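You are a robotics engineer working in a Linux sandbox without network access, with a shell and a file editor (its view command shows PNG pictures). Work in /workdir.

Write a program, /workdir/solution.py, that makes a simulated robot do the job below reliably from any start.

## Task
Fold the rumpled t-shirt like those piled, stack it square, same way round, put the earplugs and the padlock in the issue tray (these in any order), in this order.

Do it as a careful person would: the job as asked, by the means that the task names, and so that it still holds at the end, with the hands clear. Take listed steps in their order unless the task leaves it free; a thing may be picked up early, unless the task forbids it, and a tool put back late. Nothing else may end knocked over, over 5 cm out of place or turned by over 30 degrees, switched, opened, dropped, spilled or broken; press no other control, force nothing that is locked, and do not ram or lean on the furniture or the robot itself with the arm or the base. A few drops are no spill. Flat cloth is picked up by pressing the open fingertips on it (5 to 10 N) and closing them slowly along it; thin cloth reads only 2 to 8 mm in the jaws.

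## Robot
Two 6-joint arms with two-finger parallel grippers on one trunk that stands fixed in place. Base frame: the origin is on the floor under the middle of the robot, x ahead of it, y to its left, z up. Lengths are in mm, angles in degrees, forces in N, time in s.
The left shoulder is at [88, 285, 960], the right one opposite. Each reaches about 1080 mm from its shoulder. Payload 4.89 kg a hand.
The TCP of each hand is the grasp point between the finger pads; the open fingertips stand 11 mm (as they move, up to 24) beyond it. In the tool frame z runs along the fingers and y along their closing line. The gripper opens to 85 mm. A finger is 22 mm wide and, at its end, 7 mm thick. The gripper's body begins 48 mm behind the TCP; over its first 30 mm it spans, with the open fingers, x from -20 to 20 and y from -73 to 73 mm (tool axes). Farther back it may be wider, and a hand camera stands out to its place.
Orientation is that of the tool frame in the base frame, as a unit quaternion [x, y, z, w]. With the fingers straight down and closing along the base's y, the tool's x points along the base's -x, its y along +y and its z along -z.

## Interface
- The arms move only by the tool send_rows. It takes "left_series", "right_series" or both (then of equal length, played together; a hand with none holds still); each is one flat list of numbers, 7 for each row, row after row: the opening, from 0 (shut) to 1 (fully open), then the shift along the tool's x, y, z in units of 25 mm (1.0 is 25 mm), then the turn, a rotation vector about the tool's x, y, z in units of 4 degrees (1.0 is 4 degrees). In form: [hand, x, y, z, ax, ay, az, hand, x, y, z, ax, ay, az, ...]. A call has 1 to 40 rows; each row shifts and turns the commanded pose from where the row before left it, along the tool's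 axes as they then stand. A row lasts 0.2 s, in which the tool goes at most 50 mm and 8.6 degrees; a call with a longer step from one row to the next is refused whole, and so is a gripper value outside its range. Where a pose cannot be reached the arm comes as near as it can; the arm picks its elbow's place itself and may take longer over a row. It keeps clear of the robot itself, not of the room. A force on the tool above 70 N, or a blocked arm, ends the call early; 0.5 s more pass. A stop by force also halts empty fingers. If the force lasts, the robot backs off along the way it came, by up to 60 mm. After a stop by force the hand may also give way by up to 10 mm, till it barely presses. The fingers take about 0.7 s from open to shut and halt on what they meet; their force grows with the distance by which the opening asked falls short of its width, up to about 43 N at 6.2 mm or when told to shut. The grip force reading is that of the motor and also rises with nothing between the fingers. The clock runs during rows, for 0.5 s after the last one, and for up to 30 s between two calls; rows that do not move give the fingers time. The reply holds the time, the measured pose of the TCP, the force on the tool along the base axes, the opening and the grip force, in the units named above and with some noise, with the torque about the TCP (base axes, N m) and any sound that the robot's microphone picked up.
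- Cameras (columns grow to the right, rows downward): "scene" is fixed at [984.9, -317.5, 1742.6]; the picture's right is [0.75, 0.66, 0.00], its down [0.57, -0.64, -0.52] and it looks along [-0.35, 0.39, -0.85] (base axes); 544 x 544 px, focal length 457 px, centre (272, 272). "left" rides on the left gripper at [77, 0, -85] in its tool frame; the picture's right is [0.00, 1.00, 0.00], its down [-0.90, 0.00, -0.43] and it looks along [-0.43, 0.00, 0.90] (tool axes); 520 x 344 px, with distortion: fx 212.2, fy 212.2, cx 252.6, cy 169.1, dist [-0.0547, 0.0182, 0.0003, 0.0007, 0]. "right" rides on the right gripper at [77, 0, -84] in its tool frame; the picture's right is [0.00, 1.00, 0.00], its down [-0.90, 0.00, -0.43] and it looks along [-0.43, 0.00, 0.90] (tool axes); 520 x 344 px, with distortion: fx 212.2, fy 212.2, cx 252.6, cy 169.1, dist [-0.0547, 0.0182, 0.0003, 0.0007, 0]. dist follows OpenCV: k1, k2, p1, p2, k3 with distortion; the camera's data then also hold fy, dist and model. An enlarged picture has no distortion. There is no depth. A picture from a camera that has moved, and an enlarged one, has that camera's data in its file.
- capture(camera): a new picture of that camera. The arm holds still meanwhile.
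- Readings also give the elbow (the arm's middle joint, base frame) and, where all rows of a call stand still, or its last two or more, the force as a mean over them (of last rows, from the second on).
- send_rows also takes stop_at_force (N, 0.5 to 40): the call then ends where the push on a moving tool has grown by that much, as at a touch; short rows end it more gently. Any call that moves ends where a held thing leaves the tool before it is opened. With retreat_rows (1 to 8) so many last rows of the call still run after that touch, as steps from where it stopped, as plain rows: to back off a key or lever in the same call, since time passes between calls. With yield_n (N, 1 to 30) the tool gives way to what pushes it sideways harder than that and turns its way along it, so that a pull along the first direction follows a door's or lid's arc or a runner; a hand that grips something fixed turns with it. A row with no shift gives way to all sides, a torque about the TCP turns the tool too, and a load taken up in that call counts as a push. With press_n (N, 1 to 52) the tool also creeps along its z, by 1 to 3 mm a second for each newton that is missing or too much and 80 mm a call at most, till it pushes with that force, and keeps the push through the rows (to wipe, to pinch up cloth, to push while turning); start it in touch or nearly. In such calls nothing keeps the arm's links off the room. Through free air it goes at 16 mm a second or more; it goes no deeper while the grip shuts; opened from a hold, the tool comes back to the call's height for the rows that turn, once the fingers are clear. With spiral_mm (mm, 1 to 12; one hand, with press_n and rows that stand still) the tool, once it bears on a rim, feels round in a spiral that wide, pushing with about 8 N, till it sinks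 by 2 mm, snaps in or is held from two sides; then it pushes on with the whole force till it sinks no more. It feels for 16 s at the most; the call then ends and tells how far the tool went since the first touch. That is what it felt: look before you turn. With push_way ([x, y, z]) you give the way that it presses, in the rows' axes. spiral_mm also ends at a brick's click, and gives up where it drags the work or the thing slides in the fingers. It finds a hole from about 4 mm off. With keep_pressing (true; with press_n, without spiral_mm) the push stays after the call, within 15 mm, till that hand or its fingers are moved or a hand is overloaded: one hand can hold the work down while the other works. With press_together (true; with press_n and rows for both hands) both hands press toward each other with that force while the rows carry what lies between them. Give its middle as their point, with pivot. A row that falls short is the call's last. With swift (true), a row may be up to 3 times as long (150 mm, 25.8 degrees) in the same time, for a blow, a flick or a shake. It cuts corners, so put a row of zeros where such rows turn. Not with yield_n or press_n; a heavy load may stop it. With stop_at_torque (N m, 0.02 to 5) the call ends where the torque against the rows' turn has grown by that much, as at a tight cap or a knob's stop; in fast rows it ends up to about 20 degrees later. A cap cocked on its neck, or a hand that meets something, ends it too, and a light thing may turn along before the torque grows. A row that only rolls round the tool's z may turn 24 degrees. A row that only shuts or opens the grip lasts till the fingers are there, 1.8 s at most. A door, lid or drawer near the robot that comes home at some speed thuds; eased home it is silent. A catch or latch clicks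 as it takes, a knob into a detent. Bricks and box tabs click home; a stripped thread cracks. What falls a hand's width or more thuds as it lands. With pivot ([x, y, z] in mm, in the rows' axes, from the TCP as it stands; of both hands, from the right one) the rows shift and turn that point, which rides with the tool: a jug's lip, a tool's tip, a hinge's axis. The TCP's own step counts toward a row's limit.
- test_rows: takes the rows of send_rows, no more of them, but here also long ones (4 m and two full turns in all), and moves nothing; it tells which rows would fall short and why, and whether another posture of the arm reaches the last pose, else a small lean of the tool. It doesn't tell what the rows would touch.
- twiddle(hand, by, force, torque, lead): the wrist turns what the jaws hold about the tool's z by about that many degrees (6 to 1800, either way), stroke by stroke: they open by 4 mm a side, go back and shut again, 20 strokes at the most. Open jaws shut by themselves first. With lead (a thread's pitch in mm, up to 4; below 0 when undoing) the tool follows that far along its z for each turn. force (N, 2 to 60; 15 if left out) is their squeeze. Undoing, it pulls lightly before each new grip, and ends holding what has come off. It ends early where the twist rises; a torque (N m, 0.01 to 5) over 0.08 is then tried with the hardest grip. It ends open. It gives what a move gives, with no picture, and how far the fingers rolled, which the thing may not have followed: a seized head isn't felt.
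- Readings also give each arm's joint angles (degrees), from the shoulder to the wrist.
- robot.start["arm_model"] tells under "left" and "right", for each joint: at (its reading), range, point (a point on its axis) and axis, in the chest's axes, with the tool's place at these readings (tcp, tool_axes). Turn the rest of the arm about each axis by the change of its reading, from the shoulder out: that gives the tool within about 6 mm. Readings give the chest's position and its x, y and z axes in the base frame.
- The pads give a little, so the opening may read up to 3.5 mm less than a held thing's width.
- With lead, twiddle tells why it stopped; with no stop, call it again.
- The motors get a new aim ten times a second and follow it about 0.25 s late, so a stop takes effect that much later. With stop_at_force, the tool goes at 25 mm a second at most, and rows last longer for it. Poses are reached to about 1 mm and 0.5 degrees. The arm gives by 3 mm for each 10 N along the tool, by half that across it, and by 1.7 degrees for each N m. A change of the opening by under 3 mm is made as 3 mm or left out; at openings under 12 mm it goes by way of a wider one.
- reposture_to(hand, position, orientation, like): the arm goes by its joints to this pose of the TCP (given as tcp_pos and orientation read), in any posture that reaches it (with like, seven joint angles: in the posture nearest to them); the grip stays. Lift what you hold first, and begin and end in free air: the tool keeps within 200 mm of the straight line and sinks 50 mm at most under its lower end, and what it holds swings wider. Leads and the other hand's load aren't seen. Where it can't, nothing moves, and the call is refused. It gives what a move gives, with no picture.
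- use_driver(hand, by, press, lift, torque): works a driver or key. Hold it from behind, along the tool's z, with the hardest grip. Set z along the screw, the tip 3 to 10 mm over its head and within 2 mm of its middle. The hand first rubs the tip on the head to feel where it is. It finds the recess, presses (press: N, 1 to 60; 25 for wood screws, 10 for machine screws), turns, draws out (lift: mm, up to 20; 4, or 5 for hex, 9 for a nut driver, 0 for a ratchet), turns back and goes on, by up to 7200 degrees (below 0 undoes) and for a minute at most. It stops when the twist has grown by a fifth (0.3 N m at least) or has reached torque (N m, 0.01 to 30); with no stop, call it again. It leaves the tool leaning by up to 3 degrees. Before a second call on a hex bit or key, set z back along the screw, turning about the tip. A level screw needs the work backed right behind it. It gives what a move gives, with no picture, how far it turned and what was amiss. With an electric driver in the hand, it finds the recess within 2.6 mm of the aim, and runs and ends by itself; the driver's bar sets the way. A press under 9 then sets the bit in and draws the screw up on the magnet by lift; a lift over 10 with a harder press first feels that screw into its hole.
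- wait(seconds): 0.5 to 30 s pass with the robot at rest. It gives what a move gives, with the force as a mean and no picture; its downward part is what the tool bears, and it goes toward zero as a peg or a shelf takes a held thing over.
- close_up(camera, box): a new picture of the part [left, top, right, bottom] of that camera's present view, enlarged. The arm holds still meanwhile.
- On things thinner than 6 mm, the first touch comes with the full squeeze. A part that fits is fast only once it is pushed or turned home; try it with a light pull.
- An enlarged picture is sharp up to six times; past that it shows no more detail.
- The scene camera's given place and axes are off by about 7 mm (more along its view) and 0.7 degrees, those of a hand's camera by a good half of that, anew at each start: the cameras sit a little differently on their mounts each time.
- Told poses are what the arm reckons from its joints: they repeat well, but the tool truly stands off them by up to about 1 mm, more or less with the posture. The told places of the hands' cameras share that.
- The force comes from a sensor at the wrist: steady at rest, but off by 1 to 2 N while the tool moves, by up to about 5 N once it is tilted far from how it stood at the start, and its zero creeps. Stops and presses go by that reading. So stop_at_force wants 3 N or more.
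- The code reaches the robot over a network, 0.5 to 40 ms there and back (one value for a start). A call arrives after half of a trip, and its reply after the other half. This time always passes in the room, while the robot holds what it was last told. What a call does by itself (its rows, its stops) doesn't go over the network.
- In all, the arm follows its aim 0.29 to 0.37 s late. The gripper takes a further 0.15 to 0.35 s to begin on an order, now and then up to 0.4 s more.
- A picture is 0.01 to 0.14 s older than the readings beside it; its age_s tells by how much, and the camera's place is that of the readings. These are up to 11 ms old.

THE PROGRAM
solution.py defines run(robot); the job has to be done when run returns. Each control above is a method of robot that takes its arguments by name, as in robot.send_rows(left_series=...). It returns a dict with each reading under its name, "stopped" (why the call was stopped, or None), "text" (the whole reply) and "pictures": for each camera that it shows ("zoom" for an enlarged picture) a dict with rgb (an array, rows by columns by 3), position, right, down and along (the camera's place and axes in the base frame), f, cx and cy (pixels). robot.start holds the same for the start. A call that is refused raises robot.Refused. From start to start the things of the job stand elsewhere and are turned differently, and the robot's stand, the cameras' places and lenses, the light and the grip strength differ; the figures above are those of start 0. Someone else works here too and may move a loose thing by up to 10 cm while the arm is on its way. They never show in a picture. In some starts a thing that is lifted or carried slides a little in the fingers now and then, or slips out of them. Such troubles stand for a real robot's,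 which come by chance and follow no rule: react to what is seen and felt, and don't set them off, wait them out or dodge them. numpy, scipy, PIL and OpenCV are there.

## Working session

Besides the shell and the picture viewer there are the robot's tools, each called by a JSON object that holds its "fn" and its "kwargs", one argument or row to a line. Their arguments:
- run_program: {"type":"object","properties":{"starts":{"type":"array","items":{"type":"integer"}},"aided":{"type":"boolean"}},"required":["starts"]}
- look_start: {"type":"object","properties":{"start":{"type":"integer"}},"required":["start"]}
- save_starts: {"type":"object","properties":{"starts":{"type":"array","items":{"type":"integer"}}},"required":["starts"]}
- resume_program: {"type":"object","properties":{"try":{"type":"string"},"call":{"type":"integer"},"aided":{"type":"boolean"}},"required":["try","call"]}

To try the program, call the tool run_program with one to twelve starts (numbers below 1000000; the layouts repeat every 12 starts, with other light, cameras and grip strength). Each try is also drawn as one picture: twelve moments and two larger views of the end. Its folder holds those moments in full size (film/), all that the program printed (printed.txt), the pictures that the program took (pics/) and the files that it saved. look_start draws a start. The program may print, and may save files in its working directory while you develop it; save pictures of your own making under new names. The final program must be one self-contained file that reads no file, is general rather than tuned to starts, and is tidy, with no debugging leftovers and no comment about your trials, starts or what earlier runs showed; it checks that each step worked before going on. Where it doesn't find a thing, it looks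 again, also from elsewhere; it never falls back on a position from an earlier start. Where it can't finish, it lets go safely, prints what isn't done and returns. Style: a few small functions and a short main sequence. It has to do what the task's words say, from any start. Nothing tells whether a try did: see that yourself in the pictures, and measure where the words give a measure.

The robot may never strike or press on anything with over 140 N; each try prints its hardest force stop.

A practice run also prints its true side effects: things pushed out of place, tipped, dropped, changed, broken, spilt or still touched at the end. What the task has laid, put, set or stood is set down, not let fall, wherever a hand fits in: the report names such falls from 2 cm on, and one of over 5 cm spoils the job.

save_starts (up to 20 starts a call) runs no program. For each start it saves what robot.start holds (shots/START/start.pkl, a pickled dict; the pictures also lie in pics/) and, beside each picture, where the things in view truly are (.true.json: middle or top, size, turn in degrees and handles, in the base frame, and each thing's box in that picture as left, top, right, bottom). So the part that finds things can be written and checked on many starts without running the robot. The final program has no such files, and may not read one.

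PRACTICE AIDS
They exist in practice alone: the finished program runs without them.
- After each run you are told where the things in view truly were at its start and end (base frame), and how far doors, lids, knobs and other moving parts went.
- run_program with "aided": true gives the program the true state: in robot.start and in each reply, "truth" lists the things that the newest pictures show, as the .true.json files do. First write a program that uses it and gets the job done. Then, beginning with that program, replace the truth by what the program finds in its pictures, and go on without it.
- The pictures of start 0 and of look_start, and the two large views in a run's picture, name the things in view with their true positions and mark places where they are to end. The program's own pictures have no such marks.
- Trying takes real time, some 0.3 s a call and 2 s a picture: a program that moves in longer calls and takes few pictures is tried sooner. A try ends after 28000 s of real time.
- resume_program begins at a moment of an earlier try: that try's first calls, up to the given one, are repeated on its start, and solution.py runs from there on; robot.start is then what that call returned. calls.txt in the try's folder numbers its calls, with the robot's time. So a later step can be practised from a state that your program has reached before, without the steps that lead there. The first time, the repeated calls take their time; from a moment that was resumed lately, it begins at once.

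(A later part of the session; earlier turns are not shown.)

```bash
cd /workdir; cat src/c_move.py src/d_things.py
```

```text
# ---------------------------------------------------------------- moving

class Pose(NamedTuple):
    """What is left out stays as it is."""
    point: np.ndarray = None
    turn: Rot = None
    opening: float = None


def between(a, b, share):
    turn = a.turn * Rot.from_rotvec((a.turn.inv() * b.turn).as_rotvec() * share)
    return Pose(a.point + (b.point - a.point) * share, turn, a.opening + (b.opening - a.opening) * share)


def resampled(paths, step):
    """The hands' paths cut into rows of at most step mm, in time with each other."""
    rows = {hand: path[:1] for hand, path in paths.items()}
    for leg in zip(*(zip(path, path[1:]) for path in paths.values())):
        count = max(max(size(b.point - a.point) / step, np.degrees((a.turn.inv() * b.turn).magnitude()) / 8.4, 1) for a, b in leg)
        count = int(np.ceil(count - 1e-6))
        for hand, (a, b) in zip(paths, leg):
            rows[hand] += [between(a, b, i / count) for i in range(1, count + 1)]
    return rows


def smoothed(path, span):
    path = path[:1] * (span - 1) + path + path[-1:] * (span - 1)
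    windows = (zip(*path[i:i + span]) for i in range(len(path) - span + 1))
    return [Pose(np.mean(points, 0), Rot.concatenate(turns).mean(), openings[-1]) for points, turns, openings in windows]


class Arms:
    """Moves the hands through poses in the base frame."""

    def __init__(self, robot):
        self.robot, self.reply = robot, robot.start
        self.pose = {hand: Pose(opening=min(1.0, self.width(hand) / 85)) for hand in HANDS}
        self.wanted = {}  # each hand's turn before it was leaned for reach
        self.sync(HANDS)

    def width(self, hand):
        return self.reply[hand + "_gripper_width"]

    def at(self, hand):
        return self.pose[hand].point

    def sync(self, hands):
        for hand in hands:
            self.wanted[hand] = Rot.from_quat(self.reply[hand + "_orientation"])
            self.pose[hand] = Pose(vec(self.reply[hand + "_tcp_pos"]), self.wanted[hand], self.pose[hand].opening)

    def play(self, paths, **options):
        """Sends the poses as rows; tells whether a touch that was asked for ended them."""
        for first in range(0, max(map(len, paths.values())), 40):
            series = {}
            for hand, path in paths.items():
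                rows = []
                for pose in path[first:first + 40]:
                    back = self.pose[hand].turn.inv()
                    rows += [pose.opening, *back.apply(pose.point - self.at(hand)) / 25, *(back * pose.turn).as_rotvec(degrees=True) / 4]
                    self.pose[hand] = pose
                series[hand + "_series"] = [float(number) for number in rows]
            self.reply = self.robot.send_rows(**series, **options)
            note_reply(self.reply, options)  #dev
            stopped = self.reply["stopped"]
            short = max(size(self.at(hand) - self.reply[hand + "_tcp_pos"]) for hand in paths) > 18
            if stopped or short or "press_n" in options:
                self.sync(paths)
            if stopped and "left the tool" in stopped and all(self.pose[hand].opening for hand in paths):
                done = first + int(re.search(r"row (\d+)", stopped)[1]) - 1
                rest = resampled({hand: [self.pose[hand]] + path[done:] for hand, path in paths.items()}, 49)
                return self.play(rest, **options)  # open fingers only came off something they rested on
            if stopped and "stop_at_force" in options:
                return True
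            if stopped or (short and "press_n" not in options):
                raise Failed(stopped or "a pose is out of reach")
        return False

    def go(self, step=48, smooth=1, **options):
        """Takes left= and right=, a pose or a list of them; step is the mm to a row."""
        paths = {}
        for hand in [hand for hand in HANDS if hand in options]:
            goals = options.pop(hand)
            path = [self.pose[hand]._replace(turn=self.wanted[hand])]
            for goal in goals if isinstance(goals, list) else [goals]:
                path.append(Pose(*(old if new is None else new for old, new in zip(path[-1], goal))))
            paths[hand], self.wanted[hand] = path, path[-1].turn
        for hand, path in resampled(paths, step).items():
            rows = smoothed(path, smooth)[1:]
            paths[hand] = [self.pose[hand]] + [row._replace(turn=leaned(hand, row.point, row.turn)) for row in rows]
        return self.play({hand: path[1:] for hand, path in resampled(paths, 49).items()}, **options)

    def shift(self, step=48, **options):
        """Like go, but left= and right= are shifts from where the hands are."""
        return self.go(step, **{key: Pose(self.at(key) + value) if key in HANDS else value for key, value in options.items()})

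    def lower(self, hand, z, force=4):
        """Lowers the hand to z; tells whether it touched something on the way."""
        return self.go(5, stop_at_force=force, **{hand: Pose(vec(self.at(hand)[:2], z))})

    def release(self, hands=HANDS, opening=0.4, rise=70):
        self.go(**{hand: Pose(opening=opening) for hand in hands})
        self.shift(25, **{hand: vec(0, 0, rise) for hand in hands})

    def capture(self, hand):
        reply = self.robot.capture(camera=hand)
        note_reply(reply)  #dev
        return reply["pictures"][hand]

    def look(self, left=330, right=-330):
        """Pictures of the table from above, taken at these y."""
        places = {"left": left, "right": right}
        clear = {hand: np.maximum(self.at(hand), (0, least, TABLE + 150)) for hand, least in zip(HANDS, (-150, -900))}
        self.go(**{hand: [Pose(clear[hand]), Pose(vec(690, y, TABLE + 515), aim(0, 5), 1)] for hand, y in places.items()})
        self.sync(HANDS)
        return [self.capture(hand) for hand in HANDS]

    def search(self, find, what, left=330, right=-330):
        """Looks, from other places too, until find gives something."""
        for aside in (0, 120, -120):
            found = find(self.look(left + aside, right + aside))
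            if found is not None:
                return found
        raise Failed(f"{what} cannot be seen")

    def pinch(self, spots, opening=0.5, slide=(0, 0), above=45, again=3, tries=2):
        """Presses the open fingertips on the cloth and shuts them; spots gives each hand a place, a yaw and a tilt."""
        turns = {hand: leaned(hand, vec(place, TABLE + above), aim(yaw, tilt), yaw) for hand, (place, yaw, tilt) in spots.items()}
        self.go(**{hand: [Pose(vec(place, TABLE + 130), turns[hand], opening), Pose(vec(place, TABLE + above))] for hand, (place, *_) in spots.items()})
        for hand in spots:
            self.lower(hand, TABLE + 8)
        note(self, "touch")  #dev
        shares = [(1 / 3, opening), (2 / 3, opening), (1, opening)] * bool(np.any(slide)) + [(1, 0)]
        self.play({hand: [Pose(self.at(hand) + share * vec(slide, 0), self.pose[hand].turn, wide) for share, wide in shares]
                   for hand in spots}, press_n=7)
        note(self, "shut")  #dev
        for _ in range(again):  # fingers that halted early on the cloth shut fully the next time
            slack = [hand for hand in spots if self.reply[hand + "_gripper_force"] < 13]
            if slack:
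                self.play({hand: [self.pose[hand]._replace(opening=wide) for wide in (0.12, 0)] for hand in slack})
                note(self, "again")  #dev
        thin = {hand: (self.at(hand)[:2], *spot[1:]) for hand, spot in spots.items() if self.width(hand) < 1.7}
        if thin and tries:  # a single layer would slip out
            self.release(thin, opening + 0.15, 20)
            self.pinch(thin, opening + 0.15, above=above, again=again, tries=tries - 1)
        self.check_hold(spots)

    def drag(self, places, shift, top, force):
        """Presses the open fingertips on what lies at that height and draws it along."""
        self.go(**{hand: [Pose(vec(place, top + 120), aim(), 1), Pose(vec(place, top + 35))] for hand, place in places.items()})
        if not all(self.lower(hand, top - 5) for hand in places):
            raise Failed("there is nothing under the fingers")
        count = int(size(shift) / 16) + 1
        self.play({hand: [self.pose[hand]._replace(point=self.at(hand) + vec(shift, 0) * max(i, 0) / count) for i in range(-2, count + 1)]
                   for hand in places}, press_n=force)
        note(self, "dragged")  #dev

    def check_hold(self, hands=HANDS, least=1.0):
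        for hand in hands:
            if self.width(hand) < least:
                raise Failed(f"the {hand} hand holds nothing")

    def stretch(self):
        """Pulls the cloth between the hands taut; returns its length."""
        out = self.at("left") - self.at("right")
        out /= size(out)
        self.shift(4, left=44 * out, right=-44 * out, stop_at_force=4)
        note(self, "taut")  #dev
        self.check_hold()
        return size(self.at("left") - self.at("right"))
# ---------------------------------------------------------------- the rigid things

ITEMS = {"earplugs": "yellow", "padlock": "red"}
PILE_HEIGHT = 39
SIDE_GRIP = 28  # from the pile's middle toward its lower end


def tried(times, step, bench, *arguments):
    """Does the step again where it fails, letting go in between."""
    for left in reversed(range(times)):
        try:
            return step(bench, *arguments)
        except Failed as trouble:
            note(bench.arms, f"FAILED {step.__name__}: {trouble}")  #dev
            let_go(bench)
            if not left:
                raise


def let_go(bench):
    """Sets what the hands hold down on the table, opens them and lifts them clear."""
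    arms = bench.arms
    holding = [hand for hand in HANDS if not arms.pose[hand].opening and arms.width(hand) > 1]
    if holding:
        places = {hand: vec(max(arms.at(hand)[0], bench.front + 200), arms.at(hand)[1]) for hand in holding}
        arms.go(30, **{hand: [Pose(vec(place, max(arms.at(hand)[2], TABLE + 90))), Pose(vec(place, TABLE + 90))] for hand, place in places.items()})
        for hand in holding:
            arms.lower(hand, TABLE + 30)
    arms.go(**{hand: Pose(opening=min(1, max(arms.pose[hand].opening, arms.width(hand) / 85 + 0.2, 0.4))) for hand in HANDS})
    arms.go(25, **{hand: Pose(vec(arms.at(hand)[:2], max(arms.at(hand)[2], TABLE + 120))) for hand in HANDS})


class Bench:
    """The table, where the pile and the tray belong, and where the work is done."""

    def __init__(self, arms):
        self.arms = arms
        self.pile = self.pile_home = arms.search(find_pile, "the pile")
        self.front, self.end = find_table(arms.look(), arms.robot.start["pictures"]["scene"], self.pile)
        self.tray_home = self.tray()
        self.collar = float(np.clip(self.end + 955, 415, 455))  # y of the collar while the shirt is folded
        self.lane = min(self.pile.centre[0], self.front + 290)  # x along which the pile passes the parked items
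        self.top = (X > self.front - 10) & (X < 1300) & (Y > self.end - 130) & (Y < self.end + TABLE_LENGTH + 30)

    def tray(self):
        return self.arms.search(find_tray, "the tray")

    def item(self, name):
        return self.arms.search(lambda pictures: find_item(pictures, ITEMS[name], self.top), "the " + name)

    def see_pile(self, region=True):
        y = min(self.pile.centre[1], -60)
        self.pile = self.arms.search(lambda pictures: find_pile(pictures, self.pile, region & self.top), "the pile", 380, y)
        note(self.arms, f"pile {self.pile}")  #dev
        return self.pile

    def shirt(self, z=TABLE + 4, left=380, right=-160):
        """The mask of the cloth on the table that is not the pile."""
        along, across = np.moveaxis(abs(self.pile.local(GRID)), 2, 0)
        free = self.top & (X > self.front + 4) & ((along > self.pile.length / 2 + 20) | (across > self.pile.width / 2 + 14))
        return self.arms.search(lambda pictures: next(iter(blobs(coloured(mosaic(pictures, z), "orange") & free, 30000)), None),
                                "the shirt", left, right)


def slide_tray(bench, goal, near=18):
    """Takes the tray by its left wall and slides it to the goal."""
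    arms = bench.arms
    for _ in range(3):
        tray = bench.tray()
        note(arms, f"tray {tray} goal {goal}")  #dev
        if size(tray.centre - goal.centre) < near and abs(tray.yaw - goal.yaw) < near / 2:
            return tray
        wall = tray.width / 2 - 6
        arms.go(left=[Pose(vec(tray.at(0, wall), TABLE + 150), aim(tray.yaw), 0.45), Pose(vec(tray.at(0, wall), TABLE + 68))])
        if not arms.lower("left", TABLE + 37):
            arms.go(left=Pose(opening=0))
            note(arms, "tray gripped")  #dev
            arms.go(28, 3, left=Pose(vec(goal.at(0, wall), TABLE + 38), aim(goal.yaw)))
        arms.release(["left"], 0.35)
    raise Failed("the tray does not go to its place")


def move_item(bench, name, goal, yaw, floor=TABLE):
    """Carries the item low over the table and sets it down with its length along yaw."""
    arms, item = bench.arms, bench.item(name)
    for height in (190, 130, 130, 130):
        turn = 60 + wrap(item.yaw - 60)
        arms.go(right=Pose(vec(item.centre, TABLE + height), aim(turn), 0.75))
        seen = find_item([arms.capture("right")], ITEMS[name], bench.top)
        note(arms, f"{name} {item} seen {seen}")  #dev
        settled = seen is not None and height < 190 and size(seen.centre - item.centre) < 8 and abs(wrap(seen.yaw - item.yaw)) < 15
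        item = seen or bench.item(name)
        if settled:
            break
    turn += wrap(item.yaw - turn)
    arms.go(right=[Pose(vec(item.centre, TABLE + 100), aim(turn), 0.75), Pose(vec(item.centre, TABLE + 50))])
    if arms.lower("right", TABLE + 27, 6):
        raise Failed(f"the fingers met something at the {name}")
    arms.go(right=Pose(opening=0))
    note(arms, "gripped")  #dev
    arms.check_hold(["right"], 15)
    arms.go(36, 2, right=[Pose(vec(item.centre, TABLE + 72)), Pose(vec(goal, TABLE + 72), aim(yaw))])
    arms.check_hold(["right"], 15)
    arms.lower("right", floor + 26)
    note(arms, "set down")  #dev
    arms.release(["right"], arms.width("right") / 85 + 0.18)


def park_items(bench):
    """Sets the items by the front edge at the right, clear of the shirt and of the pile's ways."""
    names = sorted(ITEMS, key=lambda name: bench.item(name).centre[1])
    for name, y in zip(names, (bench.collar - 925, bench.collar - 830)):
        place = bench.item(name).centre
        if place[0] > bench.front + 62 or place[1] > y + 12:
            tried(3, move_item, bench, name, vec(bench.front + 40, y), 90)


def drag_pile(bench, goal):
    """Presses on the pile and drags it, without turning it, until its middle is at the goal."""
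    arms = bench.arms
    for _ in range(3):
        pile = bench.see_pile()
        shift = goal - pile.centre
        if size(shift) < 18:
            return
        arms.drag({"right": pile.at(min(-30, 930 - pile.centre[0]))}, shift, TABLE + PILE_HEIGHT, 10)
        bench.pile = pile._replace(centre=goal)
    raise Failed("the pile does not follow")


def turn_pile(bench, goal):
    """Holds the pile between the hands by its long sides and slides it to the goal, a Box."""
    arms, pile, half = bench.arms, bench.pile, bench.pile_home.width / 2

    def beside(box, hand, across, z=33):
        ducking = 22 * max(0, way(box.yaw)[1]) ** 2 * (hand == "left")  # keeps the left wrist from under the right arm
        point = vec(box.at(-SIDE_GRIP, SIDES[hand] * across), TABLE + z)
        return Pose(point, leaned(hand, point, tilting(ducking, -90) * aim(box.yaw - 90)), 0.3)

    arms.go(**{hand: [beside(pile, hand, half + 45, z) for z in (150, 90)] for hand in HANDS})
    if arms.go(5, stop_at_force=5, **{hand: beside(pile, hand, half + 45) for hand in HANDS}):
        raise Failed("the fingers met something beside the pile")
    arms.go(20, **{hand: beside(pile, hand, half + 15) for hand in HANDS})
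    arms.play({hand: [arms.pose[hand]] * 8 for hand in HANDS}, press_n=6, press_together=True)
    note(arms, "squeezed")  #dev
    held = size(arms.at("left") - arms.at("right")) / 2
    if abs(held - half - 5) > 20:
        raise Failed("the pile is not between the hands")
    start = (arms.at("left") + arms.at("right"))[:2] / 2 + SIDE_GRIP * way(pile.yaw)
    path = [Box(start + (share, share ** 3) * (goal.centre - start), pile.yaw + share * (goal.yaw - pile.yaw), 0, 0)
            for share in (1 - np.cos(np.linspace(0, np.pi, 35)[1:])) / 2]
    rows = resampled({hand: [arms.pose[hand]] + [beside(box, hand, held) for box in path] for hand in HANDS}, 49)
    arms.play({hand: rows[hand][1:] for hand in HANDS}, press_n=6, press_together=True)
    note(arms, "turned")  #dev
    bench.pile = pile._replace(centre=goal.centre, yaw=goal.yaw)
    arms.go(30, **{hand: [beside(goal, hand, held + 25, z) for z in (33, 120)] for hand in HANDS})


def push_pile(bench, goal):
    """Pushes the pile by the middle of its sides, first across and then along, until its middle is at the goal."""
    arms = bench.arms
    for _ in range(6):
        pile = bench.see_pile()
        along, across = pile.local(goal)
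        if abs(across) < 16 and along < 16:
            return
        sideways = abs(across) >= 16
        toward = pile.yaw + (90 * np.sign(across) if sideways else 0)
        seen, depth, distance = (pile.width, bench.pile_home.width, abs(across)) if sideways else (pile.length, bench.pile_home.length, along)
        start = pile.centre - (seen / 2 + 34) * way(toward)
        arms.go(right=[Pose(vec(start, TABLE + 150), aim(toward, 6), 0.85), Pose(vec(start, TABLE + 85))])
        touched = arms.lower("right", TABLE + 22, 5)
        if arms.at("right")[2] < TABLE + 42:
            arms.shift(right=vec(0, 0, 5 * touched))
            arms.shift(14, right=vec((distance + 23 + (seen - depth) / 2) * way(toward), 0))
            note(arms, "pushed")  #dev
            arms.shift(right=vec(-15 * way(toward), 0))
            bench.pile = pile._replace(centre=pile.centre + distance * way(toward))
    raise Failed("the pile does not go back to its place")


def fill_tray(bench):
    """Brings the tray within the right hand's reach, sets both items in it and takes it back."""
    arms = bench.arms
    near = vec(bench.front + 120, max(10, bench.pile.corners()[:, 1].max() + 105))
    try:
        slide_tray(bench, bench.tray_home._replace(centre=near, yaw=0), 35)
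        for name, along in zip(ITEMS, (45, -45)):
            for _ in range(4):
                tray = bench.tray()
                if (abs(tray.local(bench.item(name).centre)) < (tray.length / 2 - 15, tray.width / 2 - 15)).all():
                    break
                tried(3, move_item, bench, name, tray.at(along), tray.yaw + 90, TABLE + 4)
            else:
                raise Failed(f"the {name} did not stay in the tray")
    finally:
        slide_tray(bench, bench.tray_home)
```

```bash
cd /workdir; cat src/e_shirt.py src/z_dev.py
```

```text
# ---------------------------------------------------------------- the shirt

CLOTH = TABLE + 26  # height of a shut hand whose tips rest on the cloth


def clear_table(bench):
    """Makes room for the spread shirt."""
    park_items(bench)
    if bench.tray_home.corners()[:, 1].min() < bench.collar + 55:
        slide_tray(bench, bench.tray_home._replace(centre=vec(bench.tray_home.centre[0], bench.collar + 150), yaw=0))
    too_far = bench.pile.corners()[:, 1].max() - max(bench.end + 235, bench.collar - 760)
    if too_far > 18:
        drag_pile(bench, bench.pile.centre - vec(0, too_far))


def pick_up(bench):
    """Takes the heap by a shoulder, then by the hem's corner on that side, and lets it hang between the hands."""
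    arms = bench.arms
    heap = long_axis(bench.shirt(TABLE + 22, 330, -200))
    note(arms, f"heap {heap}")  #dev
    arms.pinch({"left": (heap.at(195, -70), heap.yaw, 0)}, 0.55, above=60)
    arms.go(35, left=[Pose(vec(heap.at(196, -84), TABLE + 147)), Pose(vec(heap.at(249, -119), TABLE + 260), aim(heap.yaw))])
    arms.check_hold(["left"])
    corner = heap.at(113, 126)
    yaw = heading("right", corner)
    arms.go(right=Pose(vec(corner + vec(20, -20), TABLE + 160), aim(yaw)))
    cloth = coloured(mosaic([arms.capture("right")], TABLE + 3), "orange")
    points = GRID[ndimage.binary_opening(cloth, iterations=2) & (np.linalg.norm(GRID - corner, axis=2) < 120)]
    if not len(points):
        raise Failed("the hem's corner cannot be seen")
    corner = points[np.argmax(points @ way(heap.yaw + 50))]
    note(arms, f"corner ({corner} local {heap.local(corner)})"); truth('lifted')  #dev
    arms.pinch({"right": (heap._replace(centre=corner).at(-12, -21), yaw, 0)}, 0.45)
    arms.shift(35, right=vec(0, 0, 100))
    line = Box(heap.at(-100, -25), heap.yaw + 10, 0, 0)
    arms.go(40, 6, **{hand: Pose(vec(line.at(258 * side), TABLE + 600), aim(line.yaw - 90, 45)) for hand, side in SIDES.items()})
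    return arms.stretch()


def spread(bench):
    """Lays the shirt face up, collar to the left, its near side hanging over the table's edge."""
    arms, span = bench.arms, pick_up(bench)
    snap(arms); truth('hang')  #dev
    path = [(1000, 590, 60, 0), (1045, 505, 60, 0), (min(940, bench.front + 320), 420, 50, 0),
            (bench.front - 20, 105, 30, 0), (bench.front - 65, 70, 25, 0), (bench.front - 65, -15, 25, 15)]
    hem = max(bench.collar - 605, bench.pile.corners()[:, 1].max() + 135)
    arms.go(32, 5, **{hand: [Pose(vec(x, y - slack * SIDES[hand], TABLE + z), aim(0, tilt)) for x, z, tilt, slack in path]
                      for hand, y in zip(HANDS, (hem + span, hem))})
    note(arms, "laid")  #dev
    arms.check_hold()
    arms.release(rise=140)


def side_seam(mask):
    """A frame on the far side's edge, along it toward the collar."""
    return far_edge(mask, Y[mask].min() + 60, Y[mask].max() - 290)


def unroll_shoulders(bench):
    """Where the shoulders lie rolled under, draws the shirt toward its hem, which rolls them out."""
    mask = bench.shirt()
    snap(bench.arms); truth('laid')  #dev
    seam, along = side_seam(mask)
    hem, top = ends(mask, seam + 190 * way(angle(along) + 90), along)
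    note(bench.arms, f"length ({size(top - hem):.0f} {hem} {top})")  #dev
    if size(top - hem) < 625:
        room = Y[mask].min() - bench.pile.corners()[:, 1].max() - 15
        bench.arms.drag({"left": top - 190 * along, "right": hem + 75 * along + vec(60, 0)}, vec(0, -min(140, room)), TABLE + 5, 5)


def pinch_line(bench, mask, point, direction, slide=0):
    """Pinches the cloth at both ends of a line that runs to the left; returns the two places."""
    low, high = ends(mask, point, direction)
    places = {"left": high - 24 * direction, "right": low + 24 * direction}
    note(bench.arms, f"line ({high} {low} {size(high - low):.0f})")  #dev
    bench.arms.pinch({hand: (place, angle(direction), 0) for hand, place in places.items()}, slide=slide * way(angle(direction) - 90))
    return places


def tuck_far_side(bench):
    """Hangs the shirt from its far fold line and lays it again, so that the far side ends underneath."""
    arms, mask = bench.arms, bench.shirt()
    snap(arms); truth('spread')  #dev
    hem, top = Y[mask].min(), Y[mask].max()
    hem_corner, armpit = (X[mask & (Y > y) & (Y < y + 50)].max() for y in (hem + 30, top - 330))
    low, high = vec(hem_corner - 114, hem + 30), vec(max(X[mask].max() - 236, armpit - 149) - (hem_corner - armpit) / 2, top - 30)
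    seam, along = side_seam(mask)  #dev
    note(arms, f"seam ({seam} {angle(along):.1f}) tip {X[mask].max()} armpit {armpit} corner {hem_corner}")  #dev
    places = pinch_line(bench, mask, low, way(angle(high - low)))
    ys = {"left": bench.collar, "right": bench.collar + 20 - size(places["left"] - places["right"])}
    arms.go(35, 6, **{hand: [Pose(arms.at(hand) + vec(0, 0, 60)), Pose(vec(bench.front - 70, y, TABLE + 460), aim(90))] for hand, y in ys.items()})
    ys["right"] = ys["left"] - arms.stretch()
    snap(arms); truth('hang2')  #dev
    path = [(-70, 260), (30, 110), (200, 60), (302, 36)]
    arms.go(30, 3, **{hand: [Pose(vec(bench.front + x, y, TABLE + z)) for x, z in path] for hand, y in ys.items()})
    note(arms, "laid2")  #dev
    arms.check_hold()
    arms.release()


def carry(arms, places, direction, path, turns={}):
    """Moves both holds along a path of (mm along the direction, height)."""
    arms.go(25, 3, **{hand: [Pose(vec(places[hand] + mm * direction, CLOTH + height), turns.get(hand)) for mm, height in path] for hand in HANDS})
    note(arms, "carried")  #dev
    arms.check_hold()


def tuck_near_side(bench):
    """Draws the near side up onto the table and lays its fold line back over it."""
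    arms, mask = bench.arms, bench.shirt()
    snap(arms); truth('fold1')  #dev
    fold, along = far_edge(mask, Y[mask].min() + 60, Y[mask].max() - 80)
    note(arms, f"far fold ({fold} {angle(along):.1f})")  #dev
    away = way(angle(along) - 90)
    places = pinch_line(bench, mask, fold - 283 * away, along, 18)
    carry(arms, places, away, [(50, 53), (202, 196)])
    gain = arms.stretch() - size(places["left"] - places["right"])
    places = {hand: place + SIDES[hand] * gain / 2 * along for hand, place in places.items()}
    carry(arms, places, away, [(30, 43), (-4, 14), (6, 9)])
    arms.release()


def pinch_across(bench, mask, strip, below, inset, far_hand, slide=0):
    """Pinches the strip inside both of its sides, so far below its collar end; returns the two places."""
    near, far = ends(mask, strip.at(strip.length / 2 - below + 40), way(strip.yaw - 90))
    places = {hand: strip._replace(centre=far).at(-40, inset) if hand == far_hand else strip._replace(centre=near).at(-40, -inset) for hand in HANDS}
    note(bench.arms, f"across ({near} {far} {size(far - near):.0f})")  #dev
    bench.arms.pinch({hand: (places[hand], strip.yaw - 90 - 20 * SIDES[hand], 30 * (hand != far_hand)) for hand in HANDS},
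                     slide=slide * way(strip.yaw), above=62, again=1)
    return places


def tuck_lower_half(bench):
    """Lifts the strip at its cross fold and lays it back over the lower half."""
    arms, mask = bench.arms, bench.shirt(TABLE + 8)
    snap(arms); truth('fold2')  #dev
    strip = strip_of(mask)
    note(arms, f"strip {strip}")  #dev
    places = pinch_across(bench, mask, strip, 370, variant(38, 60, by=3), "left", 18)
    height = variant(120, 165, 210)
    turns = {"right": tilting(20, strip.yaw) * aim(strip.yaw - 70, 30)}
    carry(arms, places, way(strip.yaw), [(50, 53), (height, height), (280, height)], turns)
    snap(arms); truth('hang3')  #dev
    carry(arms, places, way(strip.yaw), [(0.6 * height, height), (10, 45), (-40, 18)])
    arms.release()


def stack(bench):
    """Brings the pile up to the folded shirt, turned the same way, and draws the shirt onto it."""
    arms, mask = bench.arms, bench.shirt(TABLE + 12, 330, -100)
    snap(arms, 'left', (60, 0, 400, 300)); snap(arms); truth('packet')  #dev
    packet = strip_of(mask)
    note(arms, f"packet {packet}")  #dev
    drag_pile(bench, vec(bench.lane, Y[mask].min() - 100 - bench.pile.width / 2))
    truth('staged', 'pile', 'pile0')  #dev
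    turn_pile(bench, packet._replace(centre=packet.at(-packet.length / 2 - 32 - bench.pile.length / 2)))
    pile = bench.see_pile(packet.local(GRID)[..., 0] < -packet.length / 2 - 5)
    truth('turned', 'pile', 'pile0')  #dev
    inside = 18
    places = pinch_across(bench, mask, packet, packet.length - inside, 34, "right")
    half = size(places["left"] - places["right"]) / 2 + 2
    start = packet._replace(centre=(places["left"] + places["right"]) / 2)
    path = [(start, -10, 58), (pile, pile.length / 2 - 60, 72), (pile, 65 - pile.length / 2, 72), (pile, inside - 10 - pile.length / 2, PILE_HEIGHT + 18)]
    turns = {"left": tilting(20, -90) * aim(pile.yaw - 110, 30), "right": aim(pile.yaw - 70)}
    arms.go(18, 3, **{hand: [Pose(vec(box.at(along, side * half), CLOTH + height), turns[hand]) for box, along, height in path]
                      for hand, side in SIDES.items()})
    note(arms, "slid")  #dev
    arms.check_hold()
    arms.release()
    bench.see_pile()
    bench.pile = pile
    snap(arms, 'right', (90, 0, 430, 344)); truth('stacked', 'shirt', 'pile', 'pile0')  #dev


def return_pile(bench):
    home = bench.pile_home
    if abs(bench.pile.yaw - home.yaw) > 20:
        turn_pile(bench, home._replace(centre=vec(bench.lane, max(home.centre[1], -250))))
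    push_pile(bench, home.centre)
    snap(bench.arms, 'right', (90, 0, 430, 344)); truth('home', 'shirt', 'pile', 'pile0')  #dev


def run(robot):
    arms = Arms(robot)
    bench = Bench(arms)
    note(arms, f"bench ({bench.front} {bench.end} {bench.collar}) {bench.pile}")  #dev
    folding = (clear_table, spread, unroll_shoulders, tuck_far_side, tuck_near_side, tuck_lower_half, park_items, stack)
    for steps in (folding, (return_pile,), (fill_tray,)):
        try:
            for step in steps:
                note(arms, f"== ({step.__name__})")  #dev
                tried(1, step, bench)
        except Failed as trouble:
            print(f"Not done: {step.__name__.replace('_', ' ')}: {trouble}")
            return  #dev
    arms.look()
import time, traceback
T0=time.time(); THINGS={}; CALLS=[0]
np.set_printoptions(precision=0,suppress=True,linewidth=200)
def log(*a):
    with open('log.txt','a') as f: print(*a,file=f)
def note_reply(rep,options={}):
    CALLS[0]+=1
    for t in rep.get('truth') or []:
        if 'centre' not in t: continue
        n=t['name']; THINGS['shirt' if 'rumpled' in n or 'own_corners' in t else ('pile' if t['centre'][2]>760 else 'pile0') if 'folded' in n else 'tray' if 'tray' in n else n]=t
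    if rep.get('stopped') and 'as was asked' not in rep['stopped']: log('  stopped:',rep['stopped'][:160])
    extra=[l[:220] for l in rep.get('text','').split('\n') if l and not l.startswith(('left_','right_','chest','time','stopped','stops so far','truth')) and 'joints allow' not in l]
    if options is not None and extra and 'pictures' in rep and not rep['pictures'] and len(extra)<6: log('  text:',extra)
def note(arms,tag):
    L=arms.reply; i=lambda v:np.round(v).astype(int).tolist()
    import re
    tag=re.sub(r'(\d\.\d)\d+',r'\1',tag.replace('array','').replace('np.float64','').replace('Box',''))
    log(f"#{CALLS[0]} t={L['time']} w={time.time()-T0:.0f} {tag}",*([] if '(' in tag else [f"| {h[0]} {i(L[h+'_tcp_pos'])} F{i(L[h+'_contact_force'])} w{L[h+'_gripper_width']} g{L[h+'_gripper_force']}" for h in HANDS]))
def truth(tag,*names):
    i=lambda v:np.round(v).astype(int).tolist()
    for n in names or ('shirt',):
        t=THINGS.get(n)
        if t is None: continue
        if n=='shirt': log('   ',tag,'own',i(t['own_corners']),'neck',i(t['neck']),'open',t['lies_open'],'top',t['top_z'],*(['corners',i(t['corners'])] if tag in ('packet','stacked','home','end') else []))
        else: log('   ',tag,n,i(t['centre']),t['yaw'])
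def snap(arms,camera='scene',box=None):
    note_reply(arms.robot.close_up(camera=camera,box=[float(b) for b in box]) if box else arms.robot.capture(camera=camera),None)
CENT={0:(859,139),1:(867,0),2:(821,0),3:(771,103),4:(777,-17),5:(726,194),6:(846,115),7:(792,136),8:(728,80),9:(886,98),10:(855,205),11:(774,-9)}
LAYOUT=[0]
def variant(*options,by=1): return options[(LAYOUT[0]//by)%len(options)]
def skeleton(hand,p,R):
    s=1 if hand=='left' else -1; root=np.array([60,420*s,960.]); f=R.apply([0,0,1]); c=np.asarray(p,float)-242*f; w=c-root
    sw=np.arctan2(w[1],w[0])+s*np.arcsin(134/np.hypot(w[0],w[1])); n=np.array([-np.sin(sw),np.cos(sw),0]); u=np.array([np.cos(sw),np.sin(sw),0])
    l=np.cross(f,n); l/=np.linalg.norm(l); w2=c-100*l; w1=w2+s*127*n
    a,b=(w1-root)@u,(w1-root)[2]; d=min(np.hypot(a,b),816.9)
    t=np.arctan2(b,a)+np.arccos((425**2+d*d-392**2)/(2*425*d)); e=root+425*(np.cos(t)*u+[0,0,np.sin(t)])
    T=lambda *v:p+R.apply(v)
    return {'upper':(root-s*138*n,e-s*138*n,60),'elbow':(e-s*138*n,e+s*10*n,60),'fore':(e-s*7*n,w1,42),'w1':(w1+s*10*n,w2,42),'w2':(w2-50*l,c,42),'hand':(c-45*f,T(0,0,-100),42),
            'body':(T(0,-35,-70),T(0,35,-70),30),'fing':(T(0,0,-50),T(0,0,10),18),'cam':(T(40,0,-110),T(77,0,-90),22)},np.hypot(a,b)
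def clearance(pl,Rl,pr,Rr):
    A,_=skeleton('left',pl,Rl); B,_=skeleton('right',pr,Rr); t=np.linspace(0,1,25)[:,None]
    best=(1e9,'')
    for i,(a,b,r) in A.items():
        P=a+t*(b-a)
        for j,(c,d,q) in B.items():
            v=d-c; k=np.clip((P-c)@v/(v@v),0,1)[:,None]; m=np.linalg.norm(P-c-k*v,axis=1).min()-r-q
            if m<best[0]: best=(m,i+'/'+j)
    return best
_play=Arms.play
def play(self,paths,**o):
    n=max(map(len,paths.values())); P={h:paths.get(h) or [self.pose[h]]*n for h in HANDS}
    c=min((clearance(l.point,l.turn,r.point,r.turn)+(tuple(np.round(l.point)),tuple(np.round(r.point))) for l,r in list(zip(P['left'],P['right']))[::-2]))
    if c[0]<35: log(f'  CLOSE {c[0]:.0f} {c[1]}',np.array(c[2]),np.array(c[3]))
    return _play(self,paths,**o)
Arms.play=play
_run=run
def run(robot):
    note_reply(robot.start,None)
    if 'shirt' in THINGS: LAYOUT[0]=min(CENT,key=lambda k:np.hypot(*(np.array(CENT[k])-THINGS['shirt']['centre'][:2])))
    log('layout',LAYOUT[0])
    try: _run(robot)
    except Exception: log(traceback.format_exc()); print('error')
    truth('end',*THINGS)
```

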